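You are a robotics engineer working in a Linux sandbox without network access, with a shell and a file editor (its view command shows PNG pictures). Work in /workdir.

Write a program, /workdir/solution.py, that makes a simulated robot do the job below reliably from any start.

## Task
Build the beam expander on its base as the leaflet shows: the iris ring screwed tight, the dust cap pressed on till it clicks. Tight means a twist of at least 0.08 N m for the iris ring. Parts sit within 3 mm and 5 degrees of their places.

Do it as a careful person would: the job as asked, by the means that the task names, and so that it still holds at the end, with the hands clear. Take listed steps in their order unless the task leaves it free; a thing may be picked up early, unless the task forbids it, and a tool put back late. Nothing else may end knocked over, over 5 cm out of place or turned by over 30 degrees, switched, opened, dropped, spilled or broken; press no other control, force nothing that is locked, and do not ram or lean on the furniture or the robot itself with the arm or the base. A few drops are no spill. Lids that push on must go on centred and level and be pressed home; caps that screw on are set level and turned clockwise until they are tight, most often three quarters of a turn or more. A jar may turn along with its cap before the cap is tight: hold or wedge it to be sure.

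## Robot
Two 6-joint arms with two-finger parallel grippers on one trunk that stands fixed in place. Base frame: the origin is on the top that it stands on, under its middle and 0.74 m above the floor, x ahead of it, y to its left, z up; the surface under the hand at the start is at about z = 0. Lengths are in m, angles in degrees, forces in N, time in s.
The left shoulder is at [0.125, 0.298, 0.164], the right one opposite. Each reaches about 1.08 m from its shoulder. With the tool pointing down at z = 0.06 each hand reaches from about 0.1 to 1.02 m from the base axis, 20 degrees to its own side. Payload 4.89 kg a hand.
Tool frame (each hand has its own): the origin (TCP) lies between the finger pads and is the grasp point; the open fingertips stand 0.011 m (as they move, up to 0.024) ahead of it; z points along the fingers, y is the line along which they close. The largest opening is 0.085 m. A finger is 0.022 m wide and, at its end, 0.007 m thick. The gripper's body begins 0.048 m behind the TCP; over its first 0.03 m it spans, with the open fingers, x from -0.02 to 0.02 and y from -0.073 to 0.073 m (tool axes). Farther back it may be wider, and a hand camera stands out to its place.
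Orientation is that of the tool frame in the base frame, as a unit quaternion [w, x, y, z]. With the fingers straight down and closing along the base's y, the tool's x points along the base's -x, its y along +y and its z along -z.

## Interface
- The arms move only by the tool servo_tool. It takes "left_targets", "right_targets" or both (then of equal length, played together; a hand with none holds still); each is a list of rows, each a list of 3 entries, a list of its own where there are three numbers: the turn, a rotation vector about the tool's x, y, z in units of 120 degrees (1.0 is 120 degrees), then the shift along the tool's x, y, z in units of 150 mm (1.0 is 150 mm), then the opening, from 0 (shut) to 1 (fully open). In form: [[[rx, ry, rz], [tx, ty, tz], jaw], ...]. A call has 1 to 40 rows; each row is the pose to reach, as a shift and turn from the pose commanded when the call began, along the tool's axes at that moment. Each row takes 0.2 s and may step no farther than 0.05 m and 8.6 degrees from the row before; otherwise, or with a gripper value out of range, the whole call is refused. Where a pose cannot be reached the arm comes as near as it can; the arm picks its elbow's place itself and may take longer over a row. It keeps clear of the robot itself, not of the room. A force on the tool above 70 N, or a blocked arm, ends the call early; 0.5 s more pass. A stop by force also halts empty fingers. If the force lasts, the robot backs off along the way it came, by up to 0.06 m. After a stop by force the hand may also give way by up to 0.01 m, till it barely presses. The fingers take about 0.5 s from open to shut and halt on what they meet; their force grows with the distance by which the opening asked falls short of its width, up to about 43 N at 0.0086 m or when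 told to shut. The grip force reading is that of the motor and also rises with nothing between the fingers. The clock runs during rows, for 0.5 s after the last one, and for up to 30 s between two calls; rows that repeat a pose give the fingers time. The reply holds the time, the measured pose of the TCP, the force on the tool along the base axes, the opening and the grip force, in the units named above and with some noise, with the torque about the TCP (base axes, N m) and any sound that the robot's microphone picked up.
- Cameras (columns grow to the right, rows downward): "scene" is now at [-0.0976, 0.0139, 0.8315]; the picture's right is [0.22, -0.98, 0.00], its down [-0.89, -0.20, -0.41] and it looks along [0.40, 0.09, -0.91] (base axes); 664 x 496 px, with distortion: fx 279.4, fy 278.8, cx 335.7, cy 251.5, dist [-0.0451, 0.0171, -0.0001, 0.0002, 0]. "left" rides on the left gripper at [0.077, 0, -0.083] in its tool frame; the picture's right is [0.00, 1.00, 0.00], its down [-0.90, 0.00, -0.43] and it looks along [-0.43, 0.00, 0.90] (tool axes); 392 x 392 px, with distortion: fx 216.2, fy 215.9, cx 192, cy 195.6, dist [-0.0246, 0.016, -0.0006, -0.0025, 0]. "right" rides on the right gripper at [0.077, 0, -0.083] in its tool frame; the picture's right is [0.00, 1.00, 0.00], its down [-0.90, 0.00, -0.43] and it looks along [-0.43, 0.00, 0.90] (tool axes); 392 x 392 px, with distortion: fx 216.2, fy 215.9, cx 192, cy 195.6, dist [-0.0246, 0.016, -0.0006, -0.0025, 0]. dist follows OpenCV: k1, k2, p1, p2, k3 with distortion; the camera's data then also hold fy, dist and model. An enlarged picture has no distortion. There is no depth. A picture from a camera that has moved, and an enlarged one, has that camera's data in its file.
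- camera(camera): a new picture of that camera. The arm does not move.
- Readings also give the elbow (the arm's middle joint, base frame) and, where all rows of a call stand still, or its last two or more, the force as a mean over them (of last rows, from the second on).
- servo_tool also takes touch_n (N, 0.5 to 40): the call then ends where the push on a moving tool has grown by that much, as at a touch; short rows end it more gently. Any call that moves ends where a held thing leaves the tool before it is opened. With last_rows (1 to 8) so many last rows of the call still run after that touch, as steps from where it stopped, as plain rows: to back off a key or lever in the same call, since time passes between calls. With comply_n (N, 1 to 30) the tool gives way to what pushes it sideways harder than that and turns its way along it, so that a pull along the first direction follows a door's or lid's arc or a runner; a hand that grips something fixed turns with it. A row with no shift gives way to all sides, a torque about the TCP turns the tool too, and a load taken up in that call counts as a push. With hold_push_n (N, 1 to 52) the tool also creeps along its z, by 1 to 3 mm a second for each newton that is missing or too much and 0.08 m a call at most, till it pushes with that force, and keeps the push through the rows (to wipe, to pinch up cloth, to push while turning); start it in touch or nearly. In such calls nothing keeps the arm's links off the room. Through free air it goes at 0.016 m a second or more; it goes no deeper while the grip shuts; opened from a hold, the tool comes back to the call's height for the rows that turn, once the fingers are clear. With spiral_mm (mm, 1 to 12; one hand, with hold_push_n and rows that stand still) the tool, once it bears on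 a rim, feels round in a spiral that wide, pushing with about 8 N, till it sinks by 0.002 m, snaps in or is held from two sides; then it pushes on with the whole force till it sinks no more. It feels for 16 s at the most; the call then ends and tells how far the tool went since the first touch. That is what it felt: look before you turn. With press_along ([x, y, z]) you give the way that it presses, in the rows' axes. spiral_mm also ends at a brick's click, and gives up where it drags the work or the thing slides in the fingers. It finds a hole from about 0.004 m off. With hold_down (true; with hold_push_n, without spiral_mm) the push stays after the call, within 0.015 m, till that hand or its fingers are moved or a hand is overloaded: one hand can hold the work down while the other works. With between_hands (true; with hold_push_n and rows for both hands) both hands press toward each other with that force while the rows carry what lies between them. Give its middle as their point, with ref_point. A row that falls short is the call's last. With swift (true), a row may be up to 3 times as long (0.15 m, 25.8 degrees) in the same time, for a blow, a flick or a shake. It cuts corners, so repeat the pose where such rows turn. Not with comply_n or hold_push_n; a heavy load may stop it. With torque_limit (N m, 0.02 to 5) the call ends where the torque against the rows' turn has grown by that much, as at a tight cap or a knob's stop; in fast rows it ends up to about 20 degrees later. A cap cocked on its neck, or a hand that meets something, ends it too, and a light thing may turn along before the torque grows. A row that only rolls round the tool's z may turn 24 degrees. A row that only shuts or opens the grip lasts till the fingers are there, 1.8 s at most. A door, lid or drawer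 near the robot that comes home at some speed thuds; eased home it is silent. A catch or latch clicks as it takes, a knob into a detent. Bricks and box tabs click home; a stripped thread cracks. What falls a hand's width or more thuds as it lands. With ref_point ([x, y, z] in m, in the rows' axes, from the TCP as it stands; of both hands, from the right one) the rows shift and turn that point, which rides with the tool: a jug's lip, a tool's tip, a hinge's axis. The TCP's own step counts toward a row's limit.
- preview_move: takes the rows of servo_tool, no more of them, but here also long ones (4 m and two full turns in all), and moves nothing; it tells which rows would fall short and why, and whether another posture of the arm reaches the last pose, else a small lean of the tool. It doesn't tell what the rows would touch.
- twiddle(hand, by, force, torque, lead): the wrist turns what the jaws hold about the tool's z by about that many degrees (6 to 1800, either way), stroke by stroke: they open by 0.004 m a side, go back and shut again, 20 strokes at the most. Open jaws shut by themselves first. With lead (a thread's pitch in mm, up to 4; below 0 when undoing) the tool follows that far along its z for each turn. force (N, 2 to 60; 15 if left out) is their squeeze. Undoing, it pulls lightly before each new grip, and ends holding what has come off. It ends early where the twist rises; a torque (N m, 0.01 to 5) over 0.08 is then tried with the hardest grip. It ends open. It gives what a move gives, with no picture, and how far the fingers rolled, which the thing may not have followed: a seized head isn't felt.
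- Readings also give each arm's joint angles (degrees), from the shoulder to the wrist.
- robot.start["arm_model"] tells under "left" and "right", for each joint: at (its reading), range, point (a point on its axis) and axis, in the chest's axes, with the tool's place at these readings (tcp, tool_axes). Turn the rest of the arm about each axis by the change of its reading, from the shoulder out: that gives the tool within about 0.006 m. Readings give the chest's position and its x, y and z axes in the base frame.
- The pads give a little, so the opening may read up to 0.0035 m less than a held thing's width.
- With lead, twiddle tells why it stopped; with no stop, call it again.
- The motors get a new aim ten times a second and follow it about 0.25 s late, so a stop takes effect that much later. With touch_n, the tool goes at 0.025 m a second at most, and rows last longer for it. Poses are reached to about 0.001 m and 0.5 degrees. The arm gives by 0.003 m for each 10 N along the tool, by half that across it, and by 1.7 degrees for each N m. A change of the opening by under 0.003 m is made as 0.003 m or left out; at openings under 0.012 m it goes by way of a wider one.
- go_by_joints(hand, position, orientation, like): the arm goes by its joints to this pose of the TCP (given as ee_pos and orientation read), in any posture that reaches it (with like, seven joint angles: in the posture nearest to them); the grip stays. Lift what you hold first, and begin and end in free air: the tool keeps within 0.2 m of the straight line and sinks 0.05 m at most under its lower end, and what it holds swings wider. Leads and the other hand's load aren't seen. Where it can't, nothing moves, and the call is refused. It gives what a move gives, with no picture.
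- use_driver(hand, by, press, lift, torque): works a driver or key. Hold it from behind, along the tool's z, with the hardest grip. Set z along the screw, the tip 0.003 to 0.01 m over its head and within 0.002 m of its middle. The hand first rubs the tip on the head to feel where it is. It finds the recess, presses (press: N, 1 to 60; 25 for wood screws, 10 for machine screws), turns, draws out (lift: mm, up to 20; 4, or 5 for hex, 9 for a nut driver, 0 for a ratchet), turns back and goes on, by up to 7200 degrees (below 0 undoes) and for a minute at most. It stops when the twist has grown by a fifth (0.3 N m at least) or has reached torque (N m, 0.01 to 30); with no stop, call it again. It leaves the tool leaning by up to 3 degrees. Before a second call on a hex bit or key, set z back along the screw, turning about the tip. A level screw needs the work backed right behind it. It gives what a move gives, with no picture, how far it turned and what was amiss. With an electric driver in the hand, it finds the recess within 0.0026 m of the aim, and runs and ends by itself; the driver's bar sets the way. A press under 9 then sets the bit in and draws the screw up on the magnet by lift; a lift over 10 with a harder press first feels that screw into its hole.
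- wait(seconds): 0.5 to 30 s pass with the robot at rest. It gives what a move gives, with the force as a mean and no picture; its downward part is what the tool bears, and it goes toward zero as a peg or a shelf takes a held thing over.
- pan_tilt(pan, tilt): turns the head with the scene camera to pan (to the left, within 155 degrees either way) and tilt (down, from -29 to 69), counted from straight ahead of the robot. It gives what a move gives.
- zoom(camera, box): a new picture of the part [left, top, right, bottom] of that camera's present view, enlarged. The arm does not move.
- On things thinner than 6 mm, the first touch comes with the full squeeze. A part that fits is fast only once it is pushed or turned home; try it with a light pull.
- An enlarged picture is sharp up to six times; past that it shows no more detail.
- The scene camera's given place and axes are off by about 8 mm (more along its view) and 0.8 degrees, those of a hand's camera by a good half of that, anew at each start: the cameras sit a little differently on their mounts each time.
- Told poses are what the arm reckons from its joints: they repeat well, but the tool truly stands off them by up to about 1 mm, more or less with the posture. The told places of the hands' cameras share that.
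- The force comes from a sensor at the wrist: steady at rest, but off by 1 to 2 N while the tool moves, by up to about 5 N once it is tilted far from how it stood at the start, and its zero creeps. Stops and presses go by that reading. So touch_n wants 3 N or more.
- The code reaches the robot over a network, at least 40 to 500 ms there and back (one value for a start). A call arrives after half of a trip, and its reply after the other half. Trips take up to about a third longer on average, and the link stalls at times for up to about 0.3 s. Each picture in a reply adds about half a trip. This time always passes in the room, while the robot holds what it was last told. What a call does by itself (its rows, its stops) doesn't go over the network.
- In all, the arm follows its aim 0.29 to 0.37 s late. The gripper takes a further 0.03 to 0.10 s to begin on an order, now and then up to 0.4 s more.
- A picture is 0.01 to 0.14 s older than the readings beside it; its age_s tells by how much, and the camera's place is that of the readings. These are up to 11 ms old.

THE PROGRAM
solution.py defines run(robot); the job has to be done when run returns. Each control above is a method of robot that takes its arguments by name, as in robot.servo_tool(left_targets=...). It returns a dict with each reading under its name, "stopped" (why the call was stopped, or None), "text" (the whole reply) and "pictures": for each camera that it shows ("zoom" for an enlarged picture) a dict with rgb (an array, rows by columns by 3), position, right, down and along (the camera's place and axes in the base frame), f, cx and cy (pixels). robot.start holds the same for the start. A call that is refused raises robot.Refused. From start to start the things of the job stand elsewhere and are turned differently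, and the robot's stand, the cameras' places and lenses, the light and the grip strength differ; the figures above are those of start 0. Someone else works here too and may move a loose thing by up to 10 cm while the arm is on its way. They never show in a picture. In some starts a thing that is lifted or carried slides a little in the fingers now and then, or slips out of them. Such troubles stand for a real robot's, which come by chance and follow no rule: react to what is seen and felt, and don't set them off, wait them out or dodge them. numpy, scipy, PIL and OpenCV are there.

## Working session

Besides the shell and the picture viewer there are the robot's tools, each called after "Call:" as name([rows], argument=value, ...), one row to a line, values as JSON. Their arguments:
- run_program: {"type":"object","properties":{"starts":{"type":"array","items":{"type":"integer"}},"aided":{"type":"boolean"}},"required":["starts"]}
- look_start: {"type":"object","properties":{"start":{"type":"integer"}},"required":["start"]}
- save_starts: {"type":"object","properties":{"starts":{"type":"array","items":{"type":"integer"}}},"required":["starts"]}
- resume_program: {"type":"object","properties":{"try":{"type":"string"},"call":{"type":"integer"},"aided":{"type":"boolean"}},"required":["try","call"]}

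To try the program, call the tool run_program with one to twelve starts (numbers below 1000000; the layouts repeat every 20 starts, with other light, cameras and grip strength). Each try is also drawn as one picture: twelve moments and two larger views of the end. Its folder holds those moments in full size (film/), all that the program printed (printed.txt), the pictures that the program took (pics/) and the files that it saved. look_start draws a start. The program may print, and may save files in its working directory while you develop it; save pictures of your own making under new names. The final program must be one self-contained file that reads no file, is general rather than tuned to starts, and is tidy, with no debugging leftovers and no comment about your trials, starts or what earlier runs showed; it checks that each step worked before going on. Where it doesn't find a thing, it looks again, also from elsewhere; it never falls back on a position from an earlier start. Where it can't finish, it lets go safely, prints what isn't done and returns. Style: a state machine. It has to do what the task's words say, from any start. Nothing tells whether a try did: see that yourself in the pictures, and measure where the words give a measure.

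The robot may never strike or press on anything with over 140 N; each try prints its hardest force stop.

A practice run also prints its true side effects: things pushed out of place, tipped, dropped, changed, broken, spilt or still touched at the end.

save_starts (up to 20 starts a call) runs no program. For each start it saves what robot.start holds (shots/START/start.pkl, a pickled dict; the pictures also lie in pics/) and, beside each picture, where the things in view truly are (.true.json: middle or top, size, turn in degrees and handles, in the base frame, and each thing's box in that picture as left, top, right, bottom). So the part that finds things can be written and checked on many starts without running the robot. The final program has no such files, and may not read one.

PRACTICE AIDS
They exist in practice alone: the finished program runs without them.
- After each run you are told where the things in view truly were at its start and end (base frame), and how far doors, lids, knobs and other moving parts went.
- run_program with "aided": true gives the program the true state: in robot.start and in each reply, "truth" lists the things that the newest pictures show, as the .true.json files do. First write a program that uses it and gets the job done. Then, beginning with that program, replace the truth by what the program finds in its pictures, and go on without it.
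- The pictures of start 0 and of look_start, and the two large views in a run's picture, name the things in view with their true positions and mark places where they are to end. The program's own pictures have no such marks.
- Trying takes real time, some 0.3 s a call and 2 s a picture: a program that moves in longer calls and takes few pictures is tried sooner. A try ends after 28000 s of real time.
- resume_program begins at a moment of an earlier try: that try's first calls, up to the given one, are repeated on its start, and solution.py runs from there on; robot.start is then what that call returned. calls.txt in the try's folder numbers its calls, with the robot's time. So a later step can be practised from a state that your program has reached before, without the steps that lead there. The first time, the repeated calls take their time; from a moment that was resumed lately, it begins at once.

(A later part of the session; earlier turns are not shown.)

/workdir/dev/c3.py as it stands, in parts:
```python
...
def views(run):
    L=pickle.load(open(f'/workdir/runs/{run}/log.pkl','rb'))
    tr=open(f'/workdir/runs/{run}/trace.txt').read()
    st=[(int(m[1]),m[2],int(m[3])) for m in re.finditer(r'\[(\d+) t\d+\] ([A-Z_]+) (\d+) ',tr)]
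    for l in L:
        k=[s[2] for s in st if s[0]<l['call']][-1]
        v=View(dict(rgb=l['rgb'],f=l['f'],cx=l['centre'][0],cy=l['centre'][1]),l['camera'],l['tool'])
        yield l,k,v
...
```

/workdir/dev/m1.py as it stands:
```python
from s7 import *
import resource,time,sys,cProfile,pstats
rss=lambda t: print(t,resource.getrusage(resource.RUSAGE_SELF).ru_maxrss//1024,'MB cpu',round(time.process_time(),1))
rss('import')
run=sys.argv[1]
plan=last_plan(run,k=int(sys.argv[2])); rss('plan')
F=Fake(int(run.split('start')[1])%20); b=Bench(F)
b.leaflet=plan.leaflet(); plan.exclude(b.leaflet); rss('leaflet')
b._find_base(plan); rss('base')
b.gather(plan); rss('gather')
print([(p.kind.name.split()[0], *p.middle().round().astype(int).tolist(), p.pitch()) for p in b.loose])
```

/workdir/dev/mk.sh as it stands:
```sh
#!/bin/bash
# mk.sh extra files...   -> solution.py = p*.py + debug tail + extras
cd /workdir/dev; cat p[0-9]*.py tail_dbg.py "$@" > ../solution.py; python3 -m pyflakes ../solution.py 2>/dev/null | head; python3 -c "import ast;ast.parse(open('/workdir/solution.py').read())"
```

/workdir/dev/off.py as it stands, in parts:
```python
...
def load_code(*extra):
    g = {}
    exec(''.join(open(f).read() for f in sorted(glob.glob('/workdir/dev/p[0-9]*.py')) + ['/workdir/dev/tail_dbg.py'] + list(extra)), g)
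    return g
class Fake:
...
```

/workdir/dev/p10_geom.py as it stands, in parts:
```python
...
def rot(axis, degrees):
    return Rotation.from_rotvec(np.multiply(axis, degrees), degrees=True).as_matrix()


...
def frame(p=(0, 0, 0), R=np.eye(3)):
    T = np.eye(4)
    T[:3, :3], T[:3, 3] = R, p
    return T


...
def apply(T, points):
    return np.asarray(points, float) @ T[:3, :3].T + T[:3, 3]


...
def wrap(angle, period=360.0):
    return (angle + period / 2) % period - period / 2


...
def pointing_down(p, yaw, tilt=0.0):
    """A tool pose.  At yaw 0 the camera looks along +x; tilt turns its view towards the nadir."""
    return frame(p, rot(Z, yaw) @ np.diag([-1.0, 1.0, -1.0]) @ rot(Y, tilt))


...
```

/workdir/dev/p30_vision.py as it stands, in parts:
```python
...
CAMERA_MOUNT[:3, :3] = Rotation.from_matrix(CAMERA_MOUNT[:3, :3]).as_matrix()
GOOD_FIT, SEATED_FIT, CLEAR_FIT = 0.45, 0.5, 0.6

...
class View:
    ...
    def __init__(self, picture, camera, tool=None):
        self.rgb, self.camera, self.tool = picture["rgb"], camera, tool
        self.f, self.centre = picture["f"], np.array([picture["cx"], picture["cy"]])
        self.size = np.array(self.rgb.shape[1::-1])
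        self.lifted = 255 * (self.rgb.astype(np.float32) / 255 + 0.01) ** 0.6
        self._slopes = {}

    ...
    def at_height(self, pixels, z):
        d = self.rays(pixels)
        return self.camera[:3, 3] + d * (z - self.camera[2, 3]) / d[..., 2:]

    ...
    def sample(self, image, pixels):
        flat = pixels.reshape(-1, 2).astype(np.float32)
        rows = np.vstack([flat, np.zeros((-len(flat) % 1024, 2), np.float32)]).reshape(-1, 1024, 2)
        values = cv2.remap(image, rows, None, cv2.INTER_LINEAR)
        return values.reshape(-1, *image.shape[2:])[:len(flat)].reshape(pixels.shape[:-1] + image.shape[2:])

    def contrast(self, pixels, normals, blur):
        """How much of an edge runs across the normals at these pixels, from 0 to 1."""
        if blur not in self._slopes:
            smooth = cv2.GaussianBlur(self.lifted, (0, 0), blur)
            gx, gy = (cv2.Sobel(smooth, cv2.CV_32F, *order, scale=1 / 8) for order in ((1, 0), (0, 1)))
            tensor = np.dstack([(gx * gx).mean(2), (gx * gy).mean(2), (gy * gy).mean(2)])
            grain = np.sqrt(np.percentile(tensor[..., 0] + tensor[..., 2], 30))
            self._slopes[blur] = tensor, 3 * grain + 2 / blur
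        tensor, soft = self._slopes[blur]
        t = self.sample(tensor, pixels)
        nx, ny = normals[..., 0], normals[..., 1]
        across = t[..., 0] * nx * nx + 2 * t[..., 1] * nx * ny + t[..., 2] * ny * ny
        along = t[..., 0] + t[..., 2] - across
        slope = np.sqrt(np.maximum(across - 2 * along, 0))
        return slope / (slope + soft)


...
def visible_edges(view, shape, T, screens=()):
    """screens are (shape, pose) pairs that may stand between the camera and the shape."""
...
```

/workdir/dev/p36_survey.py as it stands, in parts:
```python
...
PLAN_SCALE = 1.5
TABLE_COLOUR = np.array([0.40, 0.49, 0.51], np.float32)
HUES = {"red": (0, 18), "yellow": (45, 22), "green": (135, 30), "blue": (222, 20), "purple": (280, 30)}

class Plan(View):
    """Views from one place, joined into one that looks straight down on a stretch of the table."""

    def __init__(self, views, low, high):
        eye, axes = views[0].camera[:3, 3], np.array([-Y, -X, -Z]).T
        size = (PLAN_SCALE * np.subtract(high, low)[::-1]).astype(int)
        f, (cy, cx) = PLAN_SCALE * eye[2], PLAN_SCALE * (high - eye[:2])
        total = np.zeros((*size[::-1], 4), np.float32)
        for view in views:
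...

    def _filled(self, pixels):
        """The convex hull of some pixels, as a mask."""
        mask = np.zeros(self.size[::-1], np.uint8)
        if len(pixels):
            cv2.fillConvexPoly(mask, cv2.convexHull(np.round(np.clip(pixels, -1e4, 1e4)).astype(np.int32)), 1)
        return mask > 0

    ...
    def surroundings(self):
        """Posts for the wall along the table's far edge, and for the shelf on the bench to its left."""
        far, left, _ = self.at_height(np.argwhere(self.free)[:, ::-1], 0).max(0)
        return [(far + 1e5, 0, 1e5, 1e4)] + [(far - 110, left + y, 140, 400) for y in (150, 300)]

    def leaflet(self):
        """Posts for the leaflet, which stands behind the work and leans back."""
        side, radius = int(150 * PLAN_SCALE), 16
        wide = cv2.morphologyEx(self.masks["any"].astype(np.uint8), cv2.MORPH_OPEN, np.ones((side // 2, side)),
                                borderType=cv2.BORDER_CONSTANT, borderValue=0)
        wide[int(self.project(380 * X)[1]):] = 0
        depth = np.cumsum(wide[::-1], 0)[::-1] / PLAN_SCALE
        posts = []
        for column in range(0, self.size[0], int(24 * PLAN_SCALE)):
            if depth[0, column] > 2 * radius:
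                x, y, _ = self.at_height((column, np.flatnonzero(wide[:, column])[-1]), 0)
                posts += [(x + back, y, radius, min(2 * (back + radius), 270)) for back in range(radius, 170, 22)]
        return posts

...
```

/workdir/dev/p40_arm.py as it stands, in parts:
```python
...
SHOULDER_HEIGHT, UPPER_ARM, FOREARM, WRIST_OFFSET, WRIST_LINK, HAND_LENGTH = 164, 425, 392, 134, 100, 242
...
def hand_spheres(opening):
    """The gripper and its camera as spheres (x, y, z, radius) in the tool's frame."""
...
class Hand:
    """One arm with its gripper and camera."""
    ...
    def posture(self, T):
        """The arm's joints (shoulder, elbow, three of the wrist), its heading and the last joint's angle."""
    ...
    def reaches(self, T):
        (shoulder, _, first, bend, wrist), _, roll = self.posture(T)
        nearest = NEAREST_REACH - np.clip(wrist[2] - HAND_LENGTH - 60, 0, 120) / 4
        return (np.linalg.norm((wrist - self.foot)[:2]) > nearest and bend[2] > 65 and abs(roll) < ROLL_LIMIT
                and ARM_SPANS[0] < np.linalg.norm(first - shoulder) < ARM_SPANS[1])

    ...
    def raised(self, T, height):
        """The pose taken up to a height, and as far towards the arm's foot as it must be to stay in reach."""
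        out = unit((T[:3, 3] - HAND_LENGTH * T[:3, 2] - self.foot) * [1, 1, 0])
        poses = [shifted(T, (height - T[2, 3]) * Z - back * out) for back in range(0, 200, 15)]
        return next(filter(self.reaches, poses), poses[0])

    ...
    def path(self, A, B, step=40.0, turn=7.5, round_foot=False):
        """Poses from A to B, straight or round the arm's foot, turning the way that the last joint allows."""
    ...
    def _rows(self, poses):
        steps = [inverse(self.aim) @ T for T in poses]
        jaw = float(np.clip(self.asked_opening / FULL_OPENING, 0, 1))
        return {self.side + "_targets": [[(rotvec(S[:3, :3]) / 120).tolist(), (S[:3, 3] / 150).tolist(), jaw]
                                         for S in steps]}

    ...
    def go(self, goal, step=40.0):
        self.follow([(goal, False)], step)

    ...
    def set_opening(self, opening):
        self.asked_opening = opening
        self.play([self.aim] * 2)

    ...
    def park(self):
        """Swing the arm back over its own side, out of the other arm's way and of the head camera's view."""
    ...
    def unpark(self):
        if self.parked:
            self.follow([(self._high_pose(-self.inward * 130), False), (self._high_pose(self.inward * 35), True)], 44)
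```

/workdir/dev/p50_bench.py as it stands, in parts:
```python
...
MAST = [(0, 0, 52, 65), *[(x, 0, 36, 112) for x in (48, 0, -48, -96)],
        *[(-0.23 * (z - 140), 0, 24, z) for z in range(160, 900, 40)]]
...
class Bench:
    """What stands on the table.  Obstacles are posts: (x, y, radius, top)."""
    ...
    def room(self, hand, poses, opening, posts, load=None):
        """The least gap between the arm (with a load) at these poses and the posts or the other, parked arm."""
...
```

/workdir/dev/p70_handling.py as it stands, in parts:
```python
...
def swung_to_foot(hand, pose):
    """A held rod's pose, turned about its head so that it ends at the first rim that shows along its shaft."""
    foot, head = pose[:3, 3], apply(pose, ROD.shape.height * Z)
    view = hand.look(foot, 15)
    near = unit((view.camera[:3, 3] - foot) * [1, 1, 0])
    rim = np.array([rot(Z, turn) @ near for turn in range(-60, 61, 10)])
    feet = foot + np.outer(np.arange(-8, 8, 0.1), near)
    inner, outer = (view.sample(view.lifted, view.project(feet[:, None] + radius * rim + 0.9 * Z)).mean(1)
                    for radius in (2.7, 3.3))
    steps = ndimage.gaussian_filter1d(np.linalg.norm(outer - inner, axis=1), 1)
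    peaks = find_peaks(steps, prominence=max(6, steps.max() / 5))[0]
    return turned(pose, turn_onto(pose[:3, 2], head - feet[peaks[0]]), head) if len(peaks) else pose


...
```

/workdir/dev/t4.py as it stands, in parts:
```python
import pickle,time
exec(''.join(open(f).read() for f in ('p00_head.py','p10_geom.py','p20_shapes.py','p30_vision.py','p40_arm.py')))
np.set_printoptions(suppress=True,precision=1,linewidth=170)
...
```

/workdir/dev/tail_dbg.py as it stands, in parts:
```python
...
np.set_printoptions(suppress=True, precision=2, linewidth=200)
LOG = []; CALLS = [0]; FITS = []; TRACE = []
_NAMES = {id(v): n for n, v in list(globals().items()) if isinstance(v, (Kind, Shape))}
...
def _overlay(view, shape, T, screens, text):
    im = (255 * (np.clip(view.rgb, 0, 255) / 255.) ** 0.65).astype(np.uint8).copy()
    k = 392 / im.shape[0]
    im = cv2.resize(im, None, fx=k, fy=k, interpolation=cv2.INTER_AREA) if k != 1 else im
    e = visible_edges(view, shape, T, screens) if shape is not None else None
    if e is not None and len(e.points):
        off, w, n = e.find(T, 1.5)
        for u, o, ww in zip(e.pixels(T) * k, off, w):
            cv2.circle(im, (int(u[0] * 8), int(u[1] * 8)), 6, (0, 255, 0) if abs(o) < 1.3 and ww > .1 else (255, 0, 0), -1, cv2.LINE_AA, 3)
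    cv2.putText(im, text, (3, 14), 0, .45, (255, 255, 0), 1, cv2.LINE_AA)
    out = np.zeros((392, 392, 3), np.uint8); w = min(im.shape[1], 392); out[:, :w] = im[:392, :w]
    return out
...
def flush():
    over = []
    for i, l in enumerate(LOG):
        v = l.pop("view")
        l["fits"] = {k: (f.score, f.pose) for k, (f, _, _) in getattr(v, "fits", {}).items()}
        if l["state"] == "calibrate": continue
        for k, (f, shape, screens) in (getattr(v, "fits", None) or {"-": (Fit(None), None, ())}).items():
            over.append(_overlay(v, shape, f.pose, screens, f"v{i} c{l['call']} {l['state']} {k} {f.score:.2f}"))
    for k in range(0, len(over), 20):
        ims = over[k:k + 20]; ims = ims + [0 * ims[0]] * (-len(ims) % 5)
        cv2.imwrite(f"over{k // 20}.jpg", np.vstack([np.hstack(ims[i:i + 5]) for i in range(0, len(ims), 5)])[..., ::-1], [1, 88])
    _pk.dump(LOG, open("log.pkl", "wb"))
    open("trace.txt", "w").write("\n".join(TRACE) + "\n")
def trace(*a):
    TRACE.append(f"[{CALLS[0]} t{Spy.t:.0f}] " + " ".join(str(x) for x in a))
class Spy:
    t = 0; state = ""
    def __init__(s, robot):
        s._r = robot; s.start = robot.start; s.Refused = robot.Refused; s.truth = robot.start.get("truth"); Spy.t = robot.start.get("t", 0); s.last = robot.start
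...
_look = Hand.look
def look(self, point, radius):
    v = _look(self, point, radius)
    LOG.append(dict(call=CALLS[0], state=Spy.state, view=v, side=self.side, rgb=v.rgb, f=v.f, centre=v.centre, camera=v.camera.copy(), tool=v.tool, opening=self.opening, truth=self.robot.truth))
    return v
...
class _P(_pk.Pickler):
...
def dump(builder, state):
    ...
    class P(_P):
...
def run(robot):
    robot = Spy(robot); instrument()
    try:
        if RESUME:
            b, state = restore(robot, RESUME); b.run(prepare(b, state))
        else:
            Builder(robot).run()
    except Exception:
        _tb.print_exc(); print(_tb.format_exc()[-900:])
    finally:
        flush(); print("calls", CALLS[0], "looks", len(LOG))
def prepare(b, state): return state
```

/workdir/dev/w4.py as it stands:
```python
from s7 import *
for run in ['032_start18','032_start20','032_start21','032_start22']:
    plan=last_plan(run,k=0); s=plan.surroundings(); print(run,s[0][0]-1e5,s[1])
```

View /workdir/pics/a.jpg

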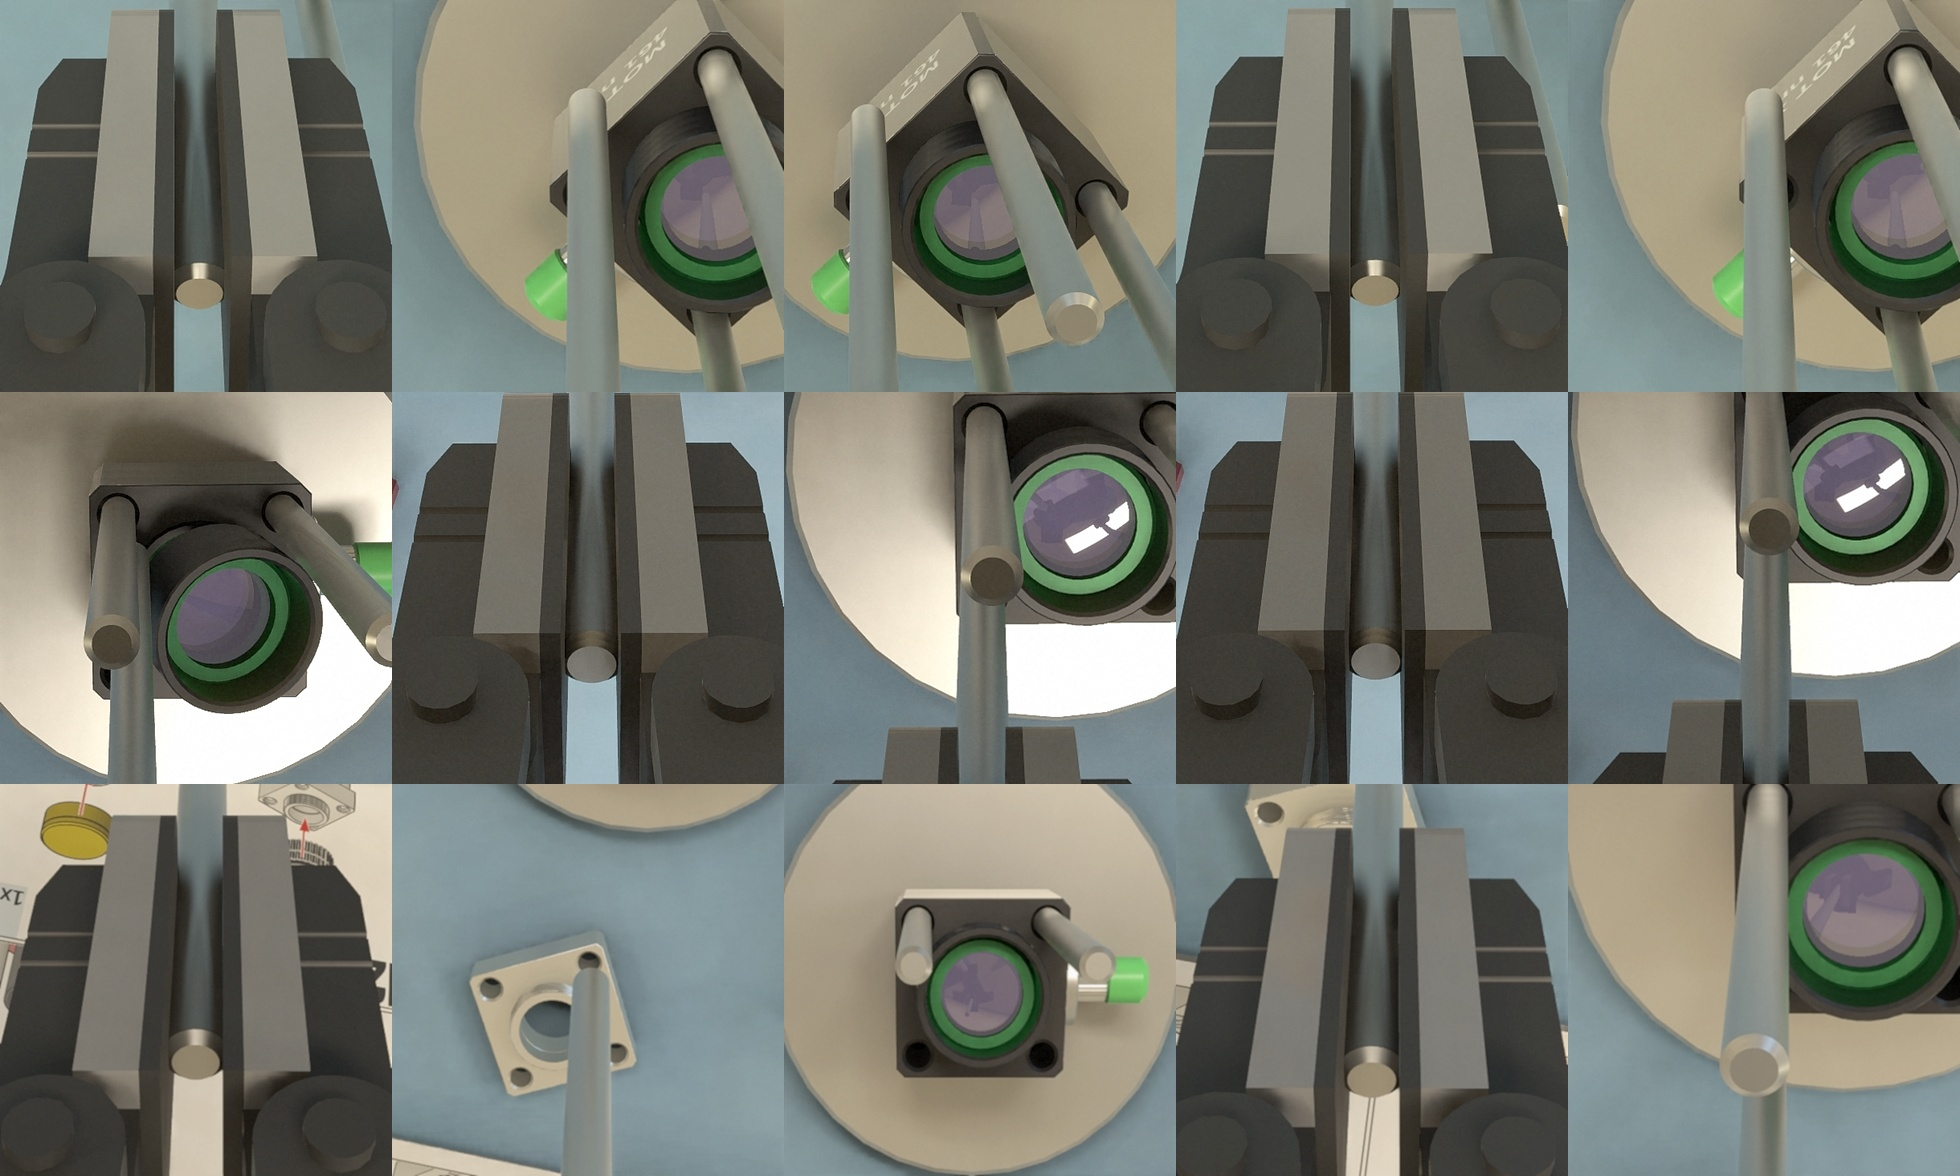

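```bash
cd /workdir/dev; cat > ed.py <<'E'
def sub(f,a,b):
    s=open(f).read(); assert s.count(a)==1,(f,s.count(a),a); open(f,'w').write(s.replace(a,b))
def between(f,a,b,new):
    s=open(f).read(); assert s.count(a)==1,(f,s.count(a),a); i=s.index(a); j=s.index(b,i+1) if b else len(s); open(f,'w').write(s[:i]+new+s[j:])
E
python3 - <<'E'
from ed import *
f='p30_vision.py'
sub(f,'''        self.lifted = 255 * (self.rgb.astype(np.float32) / 255 + 0.01) ** 0.6
''','')
sub(f,'''GOOD_FIT, SEATED_FIT''','''LIFTED_SHADOWS = 255 * (np.arange(256, dtype=np.float32) / 255 + 0.01) ** 0.6
GOOD_FIT, SEATED_FIT''')
between(f,"            smooth = cv2.GaussianBlur(self.lifted","            self._slopes[blur] = tensor",'''            tensor = np.zeros(self.rgb.shape, np.float32)
            for channel in cv2.split(self.rgb):
                smooth = cv2.GaussianBlur(LIFTED_SHADOWS[channel], (0, 0), blur)
                gx, gy = (cv2.Sobel(smooth, cv2.CV_32F, *order, scale=1 / 8) for order in ((1, 0), (0, 1)))
                for k, product in enumerate((gx * gx, gx * gy, gy * gy)):
                    tensor[..., k] += product / 3
            grain = np.sqrt(np.percentile(tensor[::2, ::2, 0] + tensor[::2, ::2, 2], 30))
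''')
sub('p70_handling.py',"view.sample(view.lifted,","view.sample(LIFTED_SHADOWS[view.rgb],")
f='p36_survey.py'
between(f,"class Plan(View):","    def _filled(",'''def hsv(rgb):
    return cv2.split(cv2.cvtColor(rgb, cv2.COLOR_RGB2HSV))


def joined(views, lens, axes, size):
    """Views from one place, blended into the picture of a camera with this lens and these axes."""
    total = np.zeros((*size[::-1], 4), np.float32)
    for view in views:
        own = np.array([[view.f, 0, view.centre[0]], [0, view.f, view.centre[1]], [0, 0, 1]])
        weight = np.outer(*(np.bartlett(n) for n in view.size[::-1]))[..., None]
        total += cv2.warpPerspective(np.dstack([view.rgb * weight, weight]).astype(np.float32),
                                     lens @ axes.T @ view.camera[:3, :3] @ np.linalg.inv(own), size)
    return cv2.convertScaleAbs(total[..., :3] / (total[..., 3:] + 1e-6))


class Plan(View):
    """Views from one place, joined into one that looks straight down on a stretch of the table."""

    def __init__(self, views, low, high):
        eye, axes = views[0].camera[:3, 3], np.array([-Y, -X, -Z]).T
        size = (PLAN_SCALE * np.subtract(high, low)[::-1]).astype(int)
        f, (cy, cx) = PLAN_SCALE * eye[2], PLAN_SCALE * (high - eye[:2])
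        rgb = joined(views, np.array([[f, 0, cx], [0, f, cy], [0, 0, 1]]), axes, size)
        super().__init__(dict(rgb=rgb, f=f, cx=cx, cy=cy), frame(eye, axes))
        rgb = cv2.GaussianBlur(rgb / np.float32(255), (0, 0), 0.8)
        bare = self._bare(rgb)
        rgb *= self._evening_out(rgb, bare)
        self.masks = self._sort_colours(rgb)
        patches = cv2.findContours(ndimage.binary_opening(bare, iterations=3).astype(np.uint8),
                                   cv2.RETR_EXTERNAL, cv2.CHAIN_APPROX_SIMPLE)[0]
        self.table = max(patches, key=cv2.contourArea, default=np.zeros((1, 1, 2)))[:, 0]
        self.free = ndimage.binary_erosion(self._filled(self.table), iterations=int(10 * PLAN_SCALE))

    @staticmethod
    def _bare(rgb):
        hue, strength, value = hsv(rgb)
        return (abs(hue - 190) < 35) & (abs(strength - 0.22) < 0.14) & (value > 0.2)

    def _evening_out(self, rgb, bare):
        """The gains that give the bare table the same colour everywhere, whatever the light."""
        light = np.dstack([cv2.resize(channel * bare, self.size // 24, interpolation=cv2.INTER_AREA)
                           for channel in (*cv2.split(rgb), np.float32(1))])
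        light = cv2.GaussianBlur(light, (0, 0), 1.5) + 1e-3 * light.mean((0, 1)) + 1e-9
        return cv2.resize(TABLE_COLOUR * light[..., 3:] / light[..., :3], self.size)

    @staticmethod
    def _sort_colours(rgb):
        hue, strength, value = hsv(rgb)
        masks = {name: (strength > 0.42) & (value > 0.13) & (abs(wrap(hue - middle)) < half)
                 for name, (middle, half) in HUES.items()}
        vivid = ndimage.binary_dilation(np.any(list(masks.values()), 0), iterations=2)
        masks["black"] = ~vivid & (value < 0.29)
        masks["pale"] = ~vivid & (value >= 0.29) & (rgb[..., 0] > 0.93 * rgb[..., 2])
        masks["plain"] = masks["black"] | masks["pale"]
        masks["any"] = vivid | masks["plain"]
        return {name: ndimage.binary_fill_holes(mask) for name, mask in masks.items()}

''')
sub(f,"self.at_height(np.argwhere(self.free)[:, ::-1], 0).max(0)","self.at_height(self.table, 0).max(0) - 10")
sub(f,"np.cumsum(wide[::-1], 0)[::-1] / PLAN_SCALE","wide.sum(0) / PLAN_SCALE")
sub(f,"depth[0, column]","depth[column]")
f='tail_dbg.py'
sub(f,"    v = _look(self, point, radius)\n","    for l in LOG[-3:]: l['view']._slopes.clear()\n    v = _look(self, point, radius)\n")
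sub(f,"    e = visible_edges(view, shape, T, screens) if shape is not None else None\n","    for l in _LASTV: l._slopes.clear()\n    _LASTV[:] = [view]\n    e = visible_edges(view, shape, T, screens) if shape is not None else None\n")
sub(f,"LOG = []; CALLS","cv2.setNumThreads(1); _LASTV = []\nLOG = []; CALLS")
sub(f,'''    for k in range(0, len(over), 20):
        ims = over[k:k + 20]; ims''','''    for k in range(0, min(len(over), 300), 20):
        ims = [_overlay(*o) for o in over[k:k + 20]]; ims''')
sub(f,'''over.append(_overlay(v, shape, f.pose, screens, f"v{i} c{l['call']} {l['state']} {k} {f.score:.2f}"))''','''over.append((v, shape, f.pose, screens, f"v{i} c{l['call']} {l['state']} {k} {f.score:.2f}"))''')
sub(f,'''    TRACE.append(f"[{CALLS[0]} t{Spy.t:.0f}] " + " ".join(str(x) for x in a))
''','''    TRACE.append(f"[{CALLS[0]} t{Spy.t:.0f}] " + " ".join(str(x) for x in a))
    open("trace.txt", "a").write(TRACE[-1] + "\\n")
''')
sub(f,'''    open("trace.txt", "w").write("\\n".join(TRACE) + "\\n")
''','')
sub(f,'''print("calls", CALLS[0], "looks", len(LOG))''','''import resource; print("calls", CALLS[0], "looks", len(LOG), "MB", resource.getrusage(0).ru_maxrss // 1024, "cpu", int(_tm.process_time()))''')
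E
( ulimit -v 3000000; timeout 300 python3 m1.py 033_start25 -1; timeout 300 python3 m1.py 033_start28 0; python3 w4.py )
cat > k1.py <<'E'
from off import *
globals().update(load_code())
h=Hand(Fake(4),'right')
def gap(T,op=35):
    (shoulder,elbow,first,bend,wrist),_,_=h.posture(T); own=hand_spheres(op); P=apply(T,own[:,:3]); hub=h.foot+SHOULDER_HEIGHT*Z; off=shoulder-hub
    seg=lambda a,b,r:(np.linalg.norm(P[:,None]-np.linspace(a,b,20),axis=2).min(1)-own[:,3]-r).min()
    return np.array([seg(h.foot,hub,60),seg(hub,shoulder+0.1*off,60),seg(shoulder,elbow+off,55),seg(elbow,first,45)])
print('blocked 24',gap(pointing_down((205.2,-337.1,184.8),-15,35)))
print('short 27',gap(pointing_down((119.1,-273.8,185.6),30,35)))
for z in (20,85,185): print('ok 24',z,gap(pointing_down((190,-358,z),15,35)),'ok 27',gap(pointing_down((110,-285,z),60,35)))
E
python3 k1.py
```

```text
import 122 MB cpu 0.7
plan 255 MB cpu 1.8
leaflet 256 MB cpu 1.8
base 290 MB cpu 2.2
gather 406 MB cpu 11.9
[('blue', 315, -197, 6, 0), ('dust', 466, 46, 6, 0), ('red', 335, 368, 6, 0), ('iris', 462, -141, 11, 0), ('short', 177, 245, 8, 0), ('gold', 173, -104, 7, 0), ('long', 522, -346, 15, 0), ('silver', 188, 157, 10, 0), ('purple', 258, -71, 7, 0)]
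import 123 MB cpu 0.6
plan 261 MB cpu 2.3
leaflet 261 MB cpu 2.3
base 287 MB cpu 2.7
gather 287 MB cpu 12.1
[('cage', 418, 266, 66, 0), ('cage', 401, 296, 66, 0), ('cage', 385, 325, 66, 0), ('cage', 368, 355, 66, 0), ('iris', 317, -218, 11, 0), ('blue', 395, -31, 6, 0), ('dust', 154, 61, 7, 0), ('red', 368, 457, 6, 0), ('green', 230, -6, 7, 0), ('gold', 320, -51, 7, 0), ('short', 172, 245, 8, 0), ('purple', 281, 185, 7, 0), ('long', 410, 77, 15, 0), ('short', 258, -147, 8, 0), ('silver', 297, 281, 10, 0)]
032_start18 729.3333333333285 (np.float64(619.3333333333334), np.float64(780.0000000000001), 140, 400)
032_start20 684.6666666666715 (np.float64(574.6666666666669), np.float64(780.0000000000001), 140, 400)
032_start21 720.6666666666715 (np.float64(610.6666666666667), np.float64(780.0), 140, 400)
032_start22 730.6666666666715 (np.float64(620.6666666666665), np.float64(780.0), 140, 400)
blocked 24 [76.   29.38 35.06 82.18]
short 27 [67.47 25.89 30.89 80.67]
ok 24 20 [49.8  27.49 46.01 75.9 ] ok 27 [49.72 28.03 46.91 75.77]
ok 24 85 [58.05 36.09 53.76 75.9 ] ok 27 [57.97 36.6  54.61 75.77]
ok 24 185 [61.33 32.52 45.48 75.9 ] ok 27 [61.56 32.94 46.27 75.77]
```

```bash
cd /workdir/dev; cat > z1.py <<'E'


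def run(robot):
    b = Bench(robot); rng = np.random.default_rng(1); out = []
    for h in b.hands: h.park()
    h = b.hands[0]; h.unpark()
    h.go(pointing_down((380, -300, 300), 20)); h.set_opening(40)
    posts = np.array([*MAST] + [(*k.foot[:2], 85, 240) for k in b.hands], float)
    while len(out) < 420:
        near = len(out) % 3
        p = np.r_[h.foot[:2] + (rot(Z, rng.uniform(-40, 110)) @ X)[:2] * rng.uniform(110, 330), rng.uniform(20, 300)] if near else rng.uniform((40, -500, 20), (560, 450, 300))
        T = pointing_down(p, rng.uniform(-180, 180), rng.choice([0, 20, -20, 35, -35, 43, 55]))
        if not h.reaches(T) or b.room(h, [T], 40, posts) < 1: continue
        over = h.raised(T, 300)
        ps = h.path(h.aim, over, 60, 20) + h.path(over, T, 60, 20)
        if len(ps) > 40 or not all(h.reaches(P) for P in ps): continue
        try: r = robot.preview_move(**h._rows(ps))
        except robot.Refused as e: print("refused", e); out.append((T, len(ps), "refused")); continue
        out.append((T, len(ps), r["text"]))
        if len(out) < 3: print(r["text"][:400], list(r))
    _pk.dump(out, open("prev.pkl", "wb"))
E
./mk.sh z1.py
```

```text
(no output)
```

Call:
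run_program(starts=[4], aided=true)

```text
start 4: the simulator could not run this start; take another
```

```bash
cd /workdir; ls; ls dev; ls runs | tail -20; wc -l dev/p[0-9]*.py; free -m; nproc
```

```text
dev
pics
runs
shots
solution.py
start0
c1.py
c2.py
c3.py
c4.py
dbg.py
e1.py
e2.py
e3.py
e4.py
e5.py
ed.py
f1.py
f2.py
f3.py
k1.py
lib0.py
m1.py
meas0.py
mk.sh
mont.py
off.py
old
p00_head.py
p10_geom.py
p20_shapes.py
p30_vision.py
p35_kit.py
p36_survey.py
p40_arm.py
p50_bench.py
p60_calib.py
p70_handling.py
p80_machine.py
plan_test.py
pt2.py
r.py
s1.py
s2.py
s3.py
s4.py
s5.py
s6.py
s7.py
t1.py
t10.py
t11.py
t2.py
t3.py
t4.py
t5.py
t6.py
t7.py
t8.py
t9.py
tail_dbg.py
u1.py
w1.py
w2.py
w3.py
w4.py
x1.py
x2.py
x3.py
x4.py
x5.py
x6.py
x7.py
y1.py
y2.py
y3.py
y4.py
y5.py
z1.py
024_start18
025_start18
026_start18
027_start18
028_start18
029_start18
030_start18
031_start18
032_start18
032_start20
032_start21
032_start22
033_start24
033_start25
033_start26
033_start27
033_start28
033_start29
033_start3
033_start30
   18 dev/p00_head.py
   93 dev/p10_geom.py
  192 dev/p20_shapes.py
  184 dev/p30_vision.py
   87 dev/p35_kit.py
  166 dev/p36_survey.py
  252 dev/p40_arm.py
  195 dev/p50_bench.py
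   59 dev/p60_calib.py
  218 dev/p70_handling.py
  337 dev/p80_machine.py
 1801 total
               total        used        free      shared  buff/cache   available
Mem:            3984         287        3783          13          74        3696
Swap:              0           0           0
2
```

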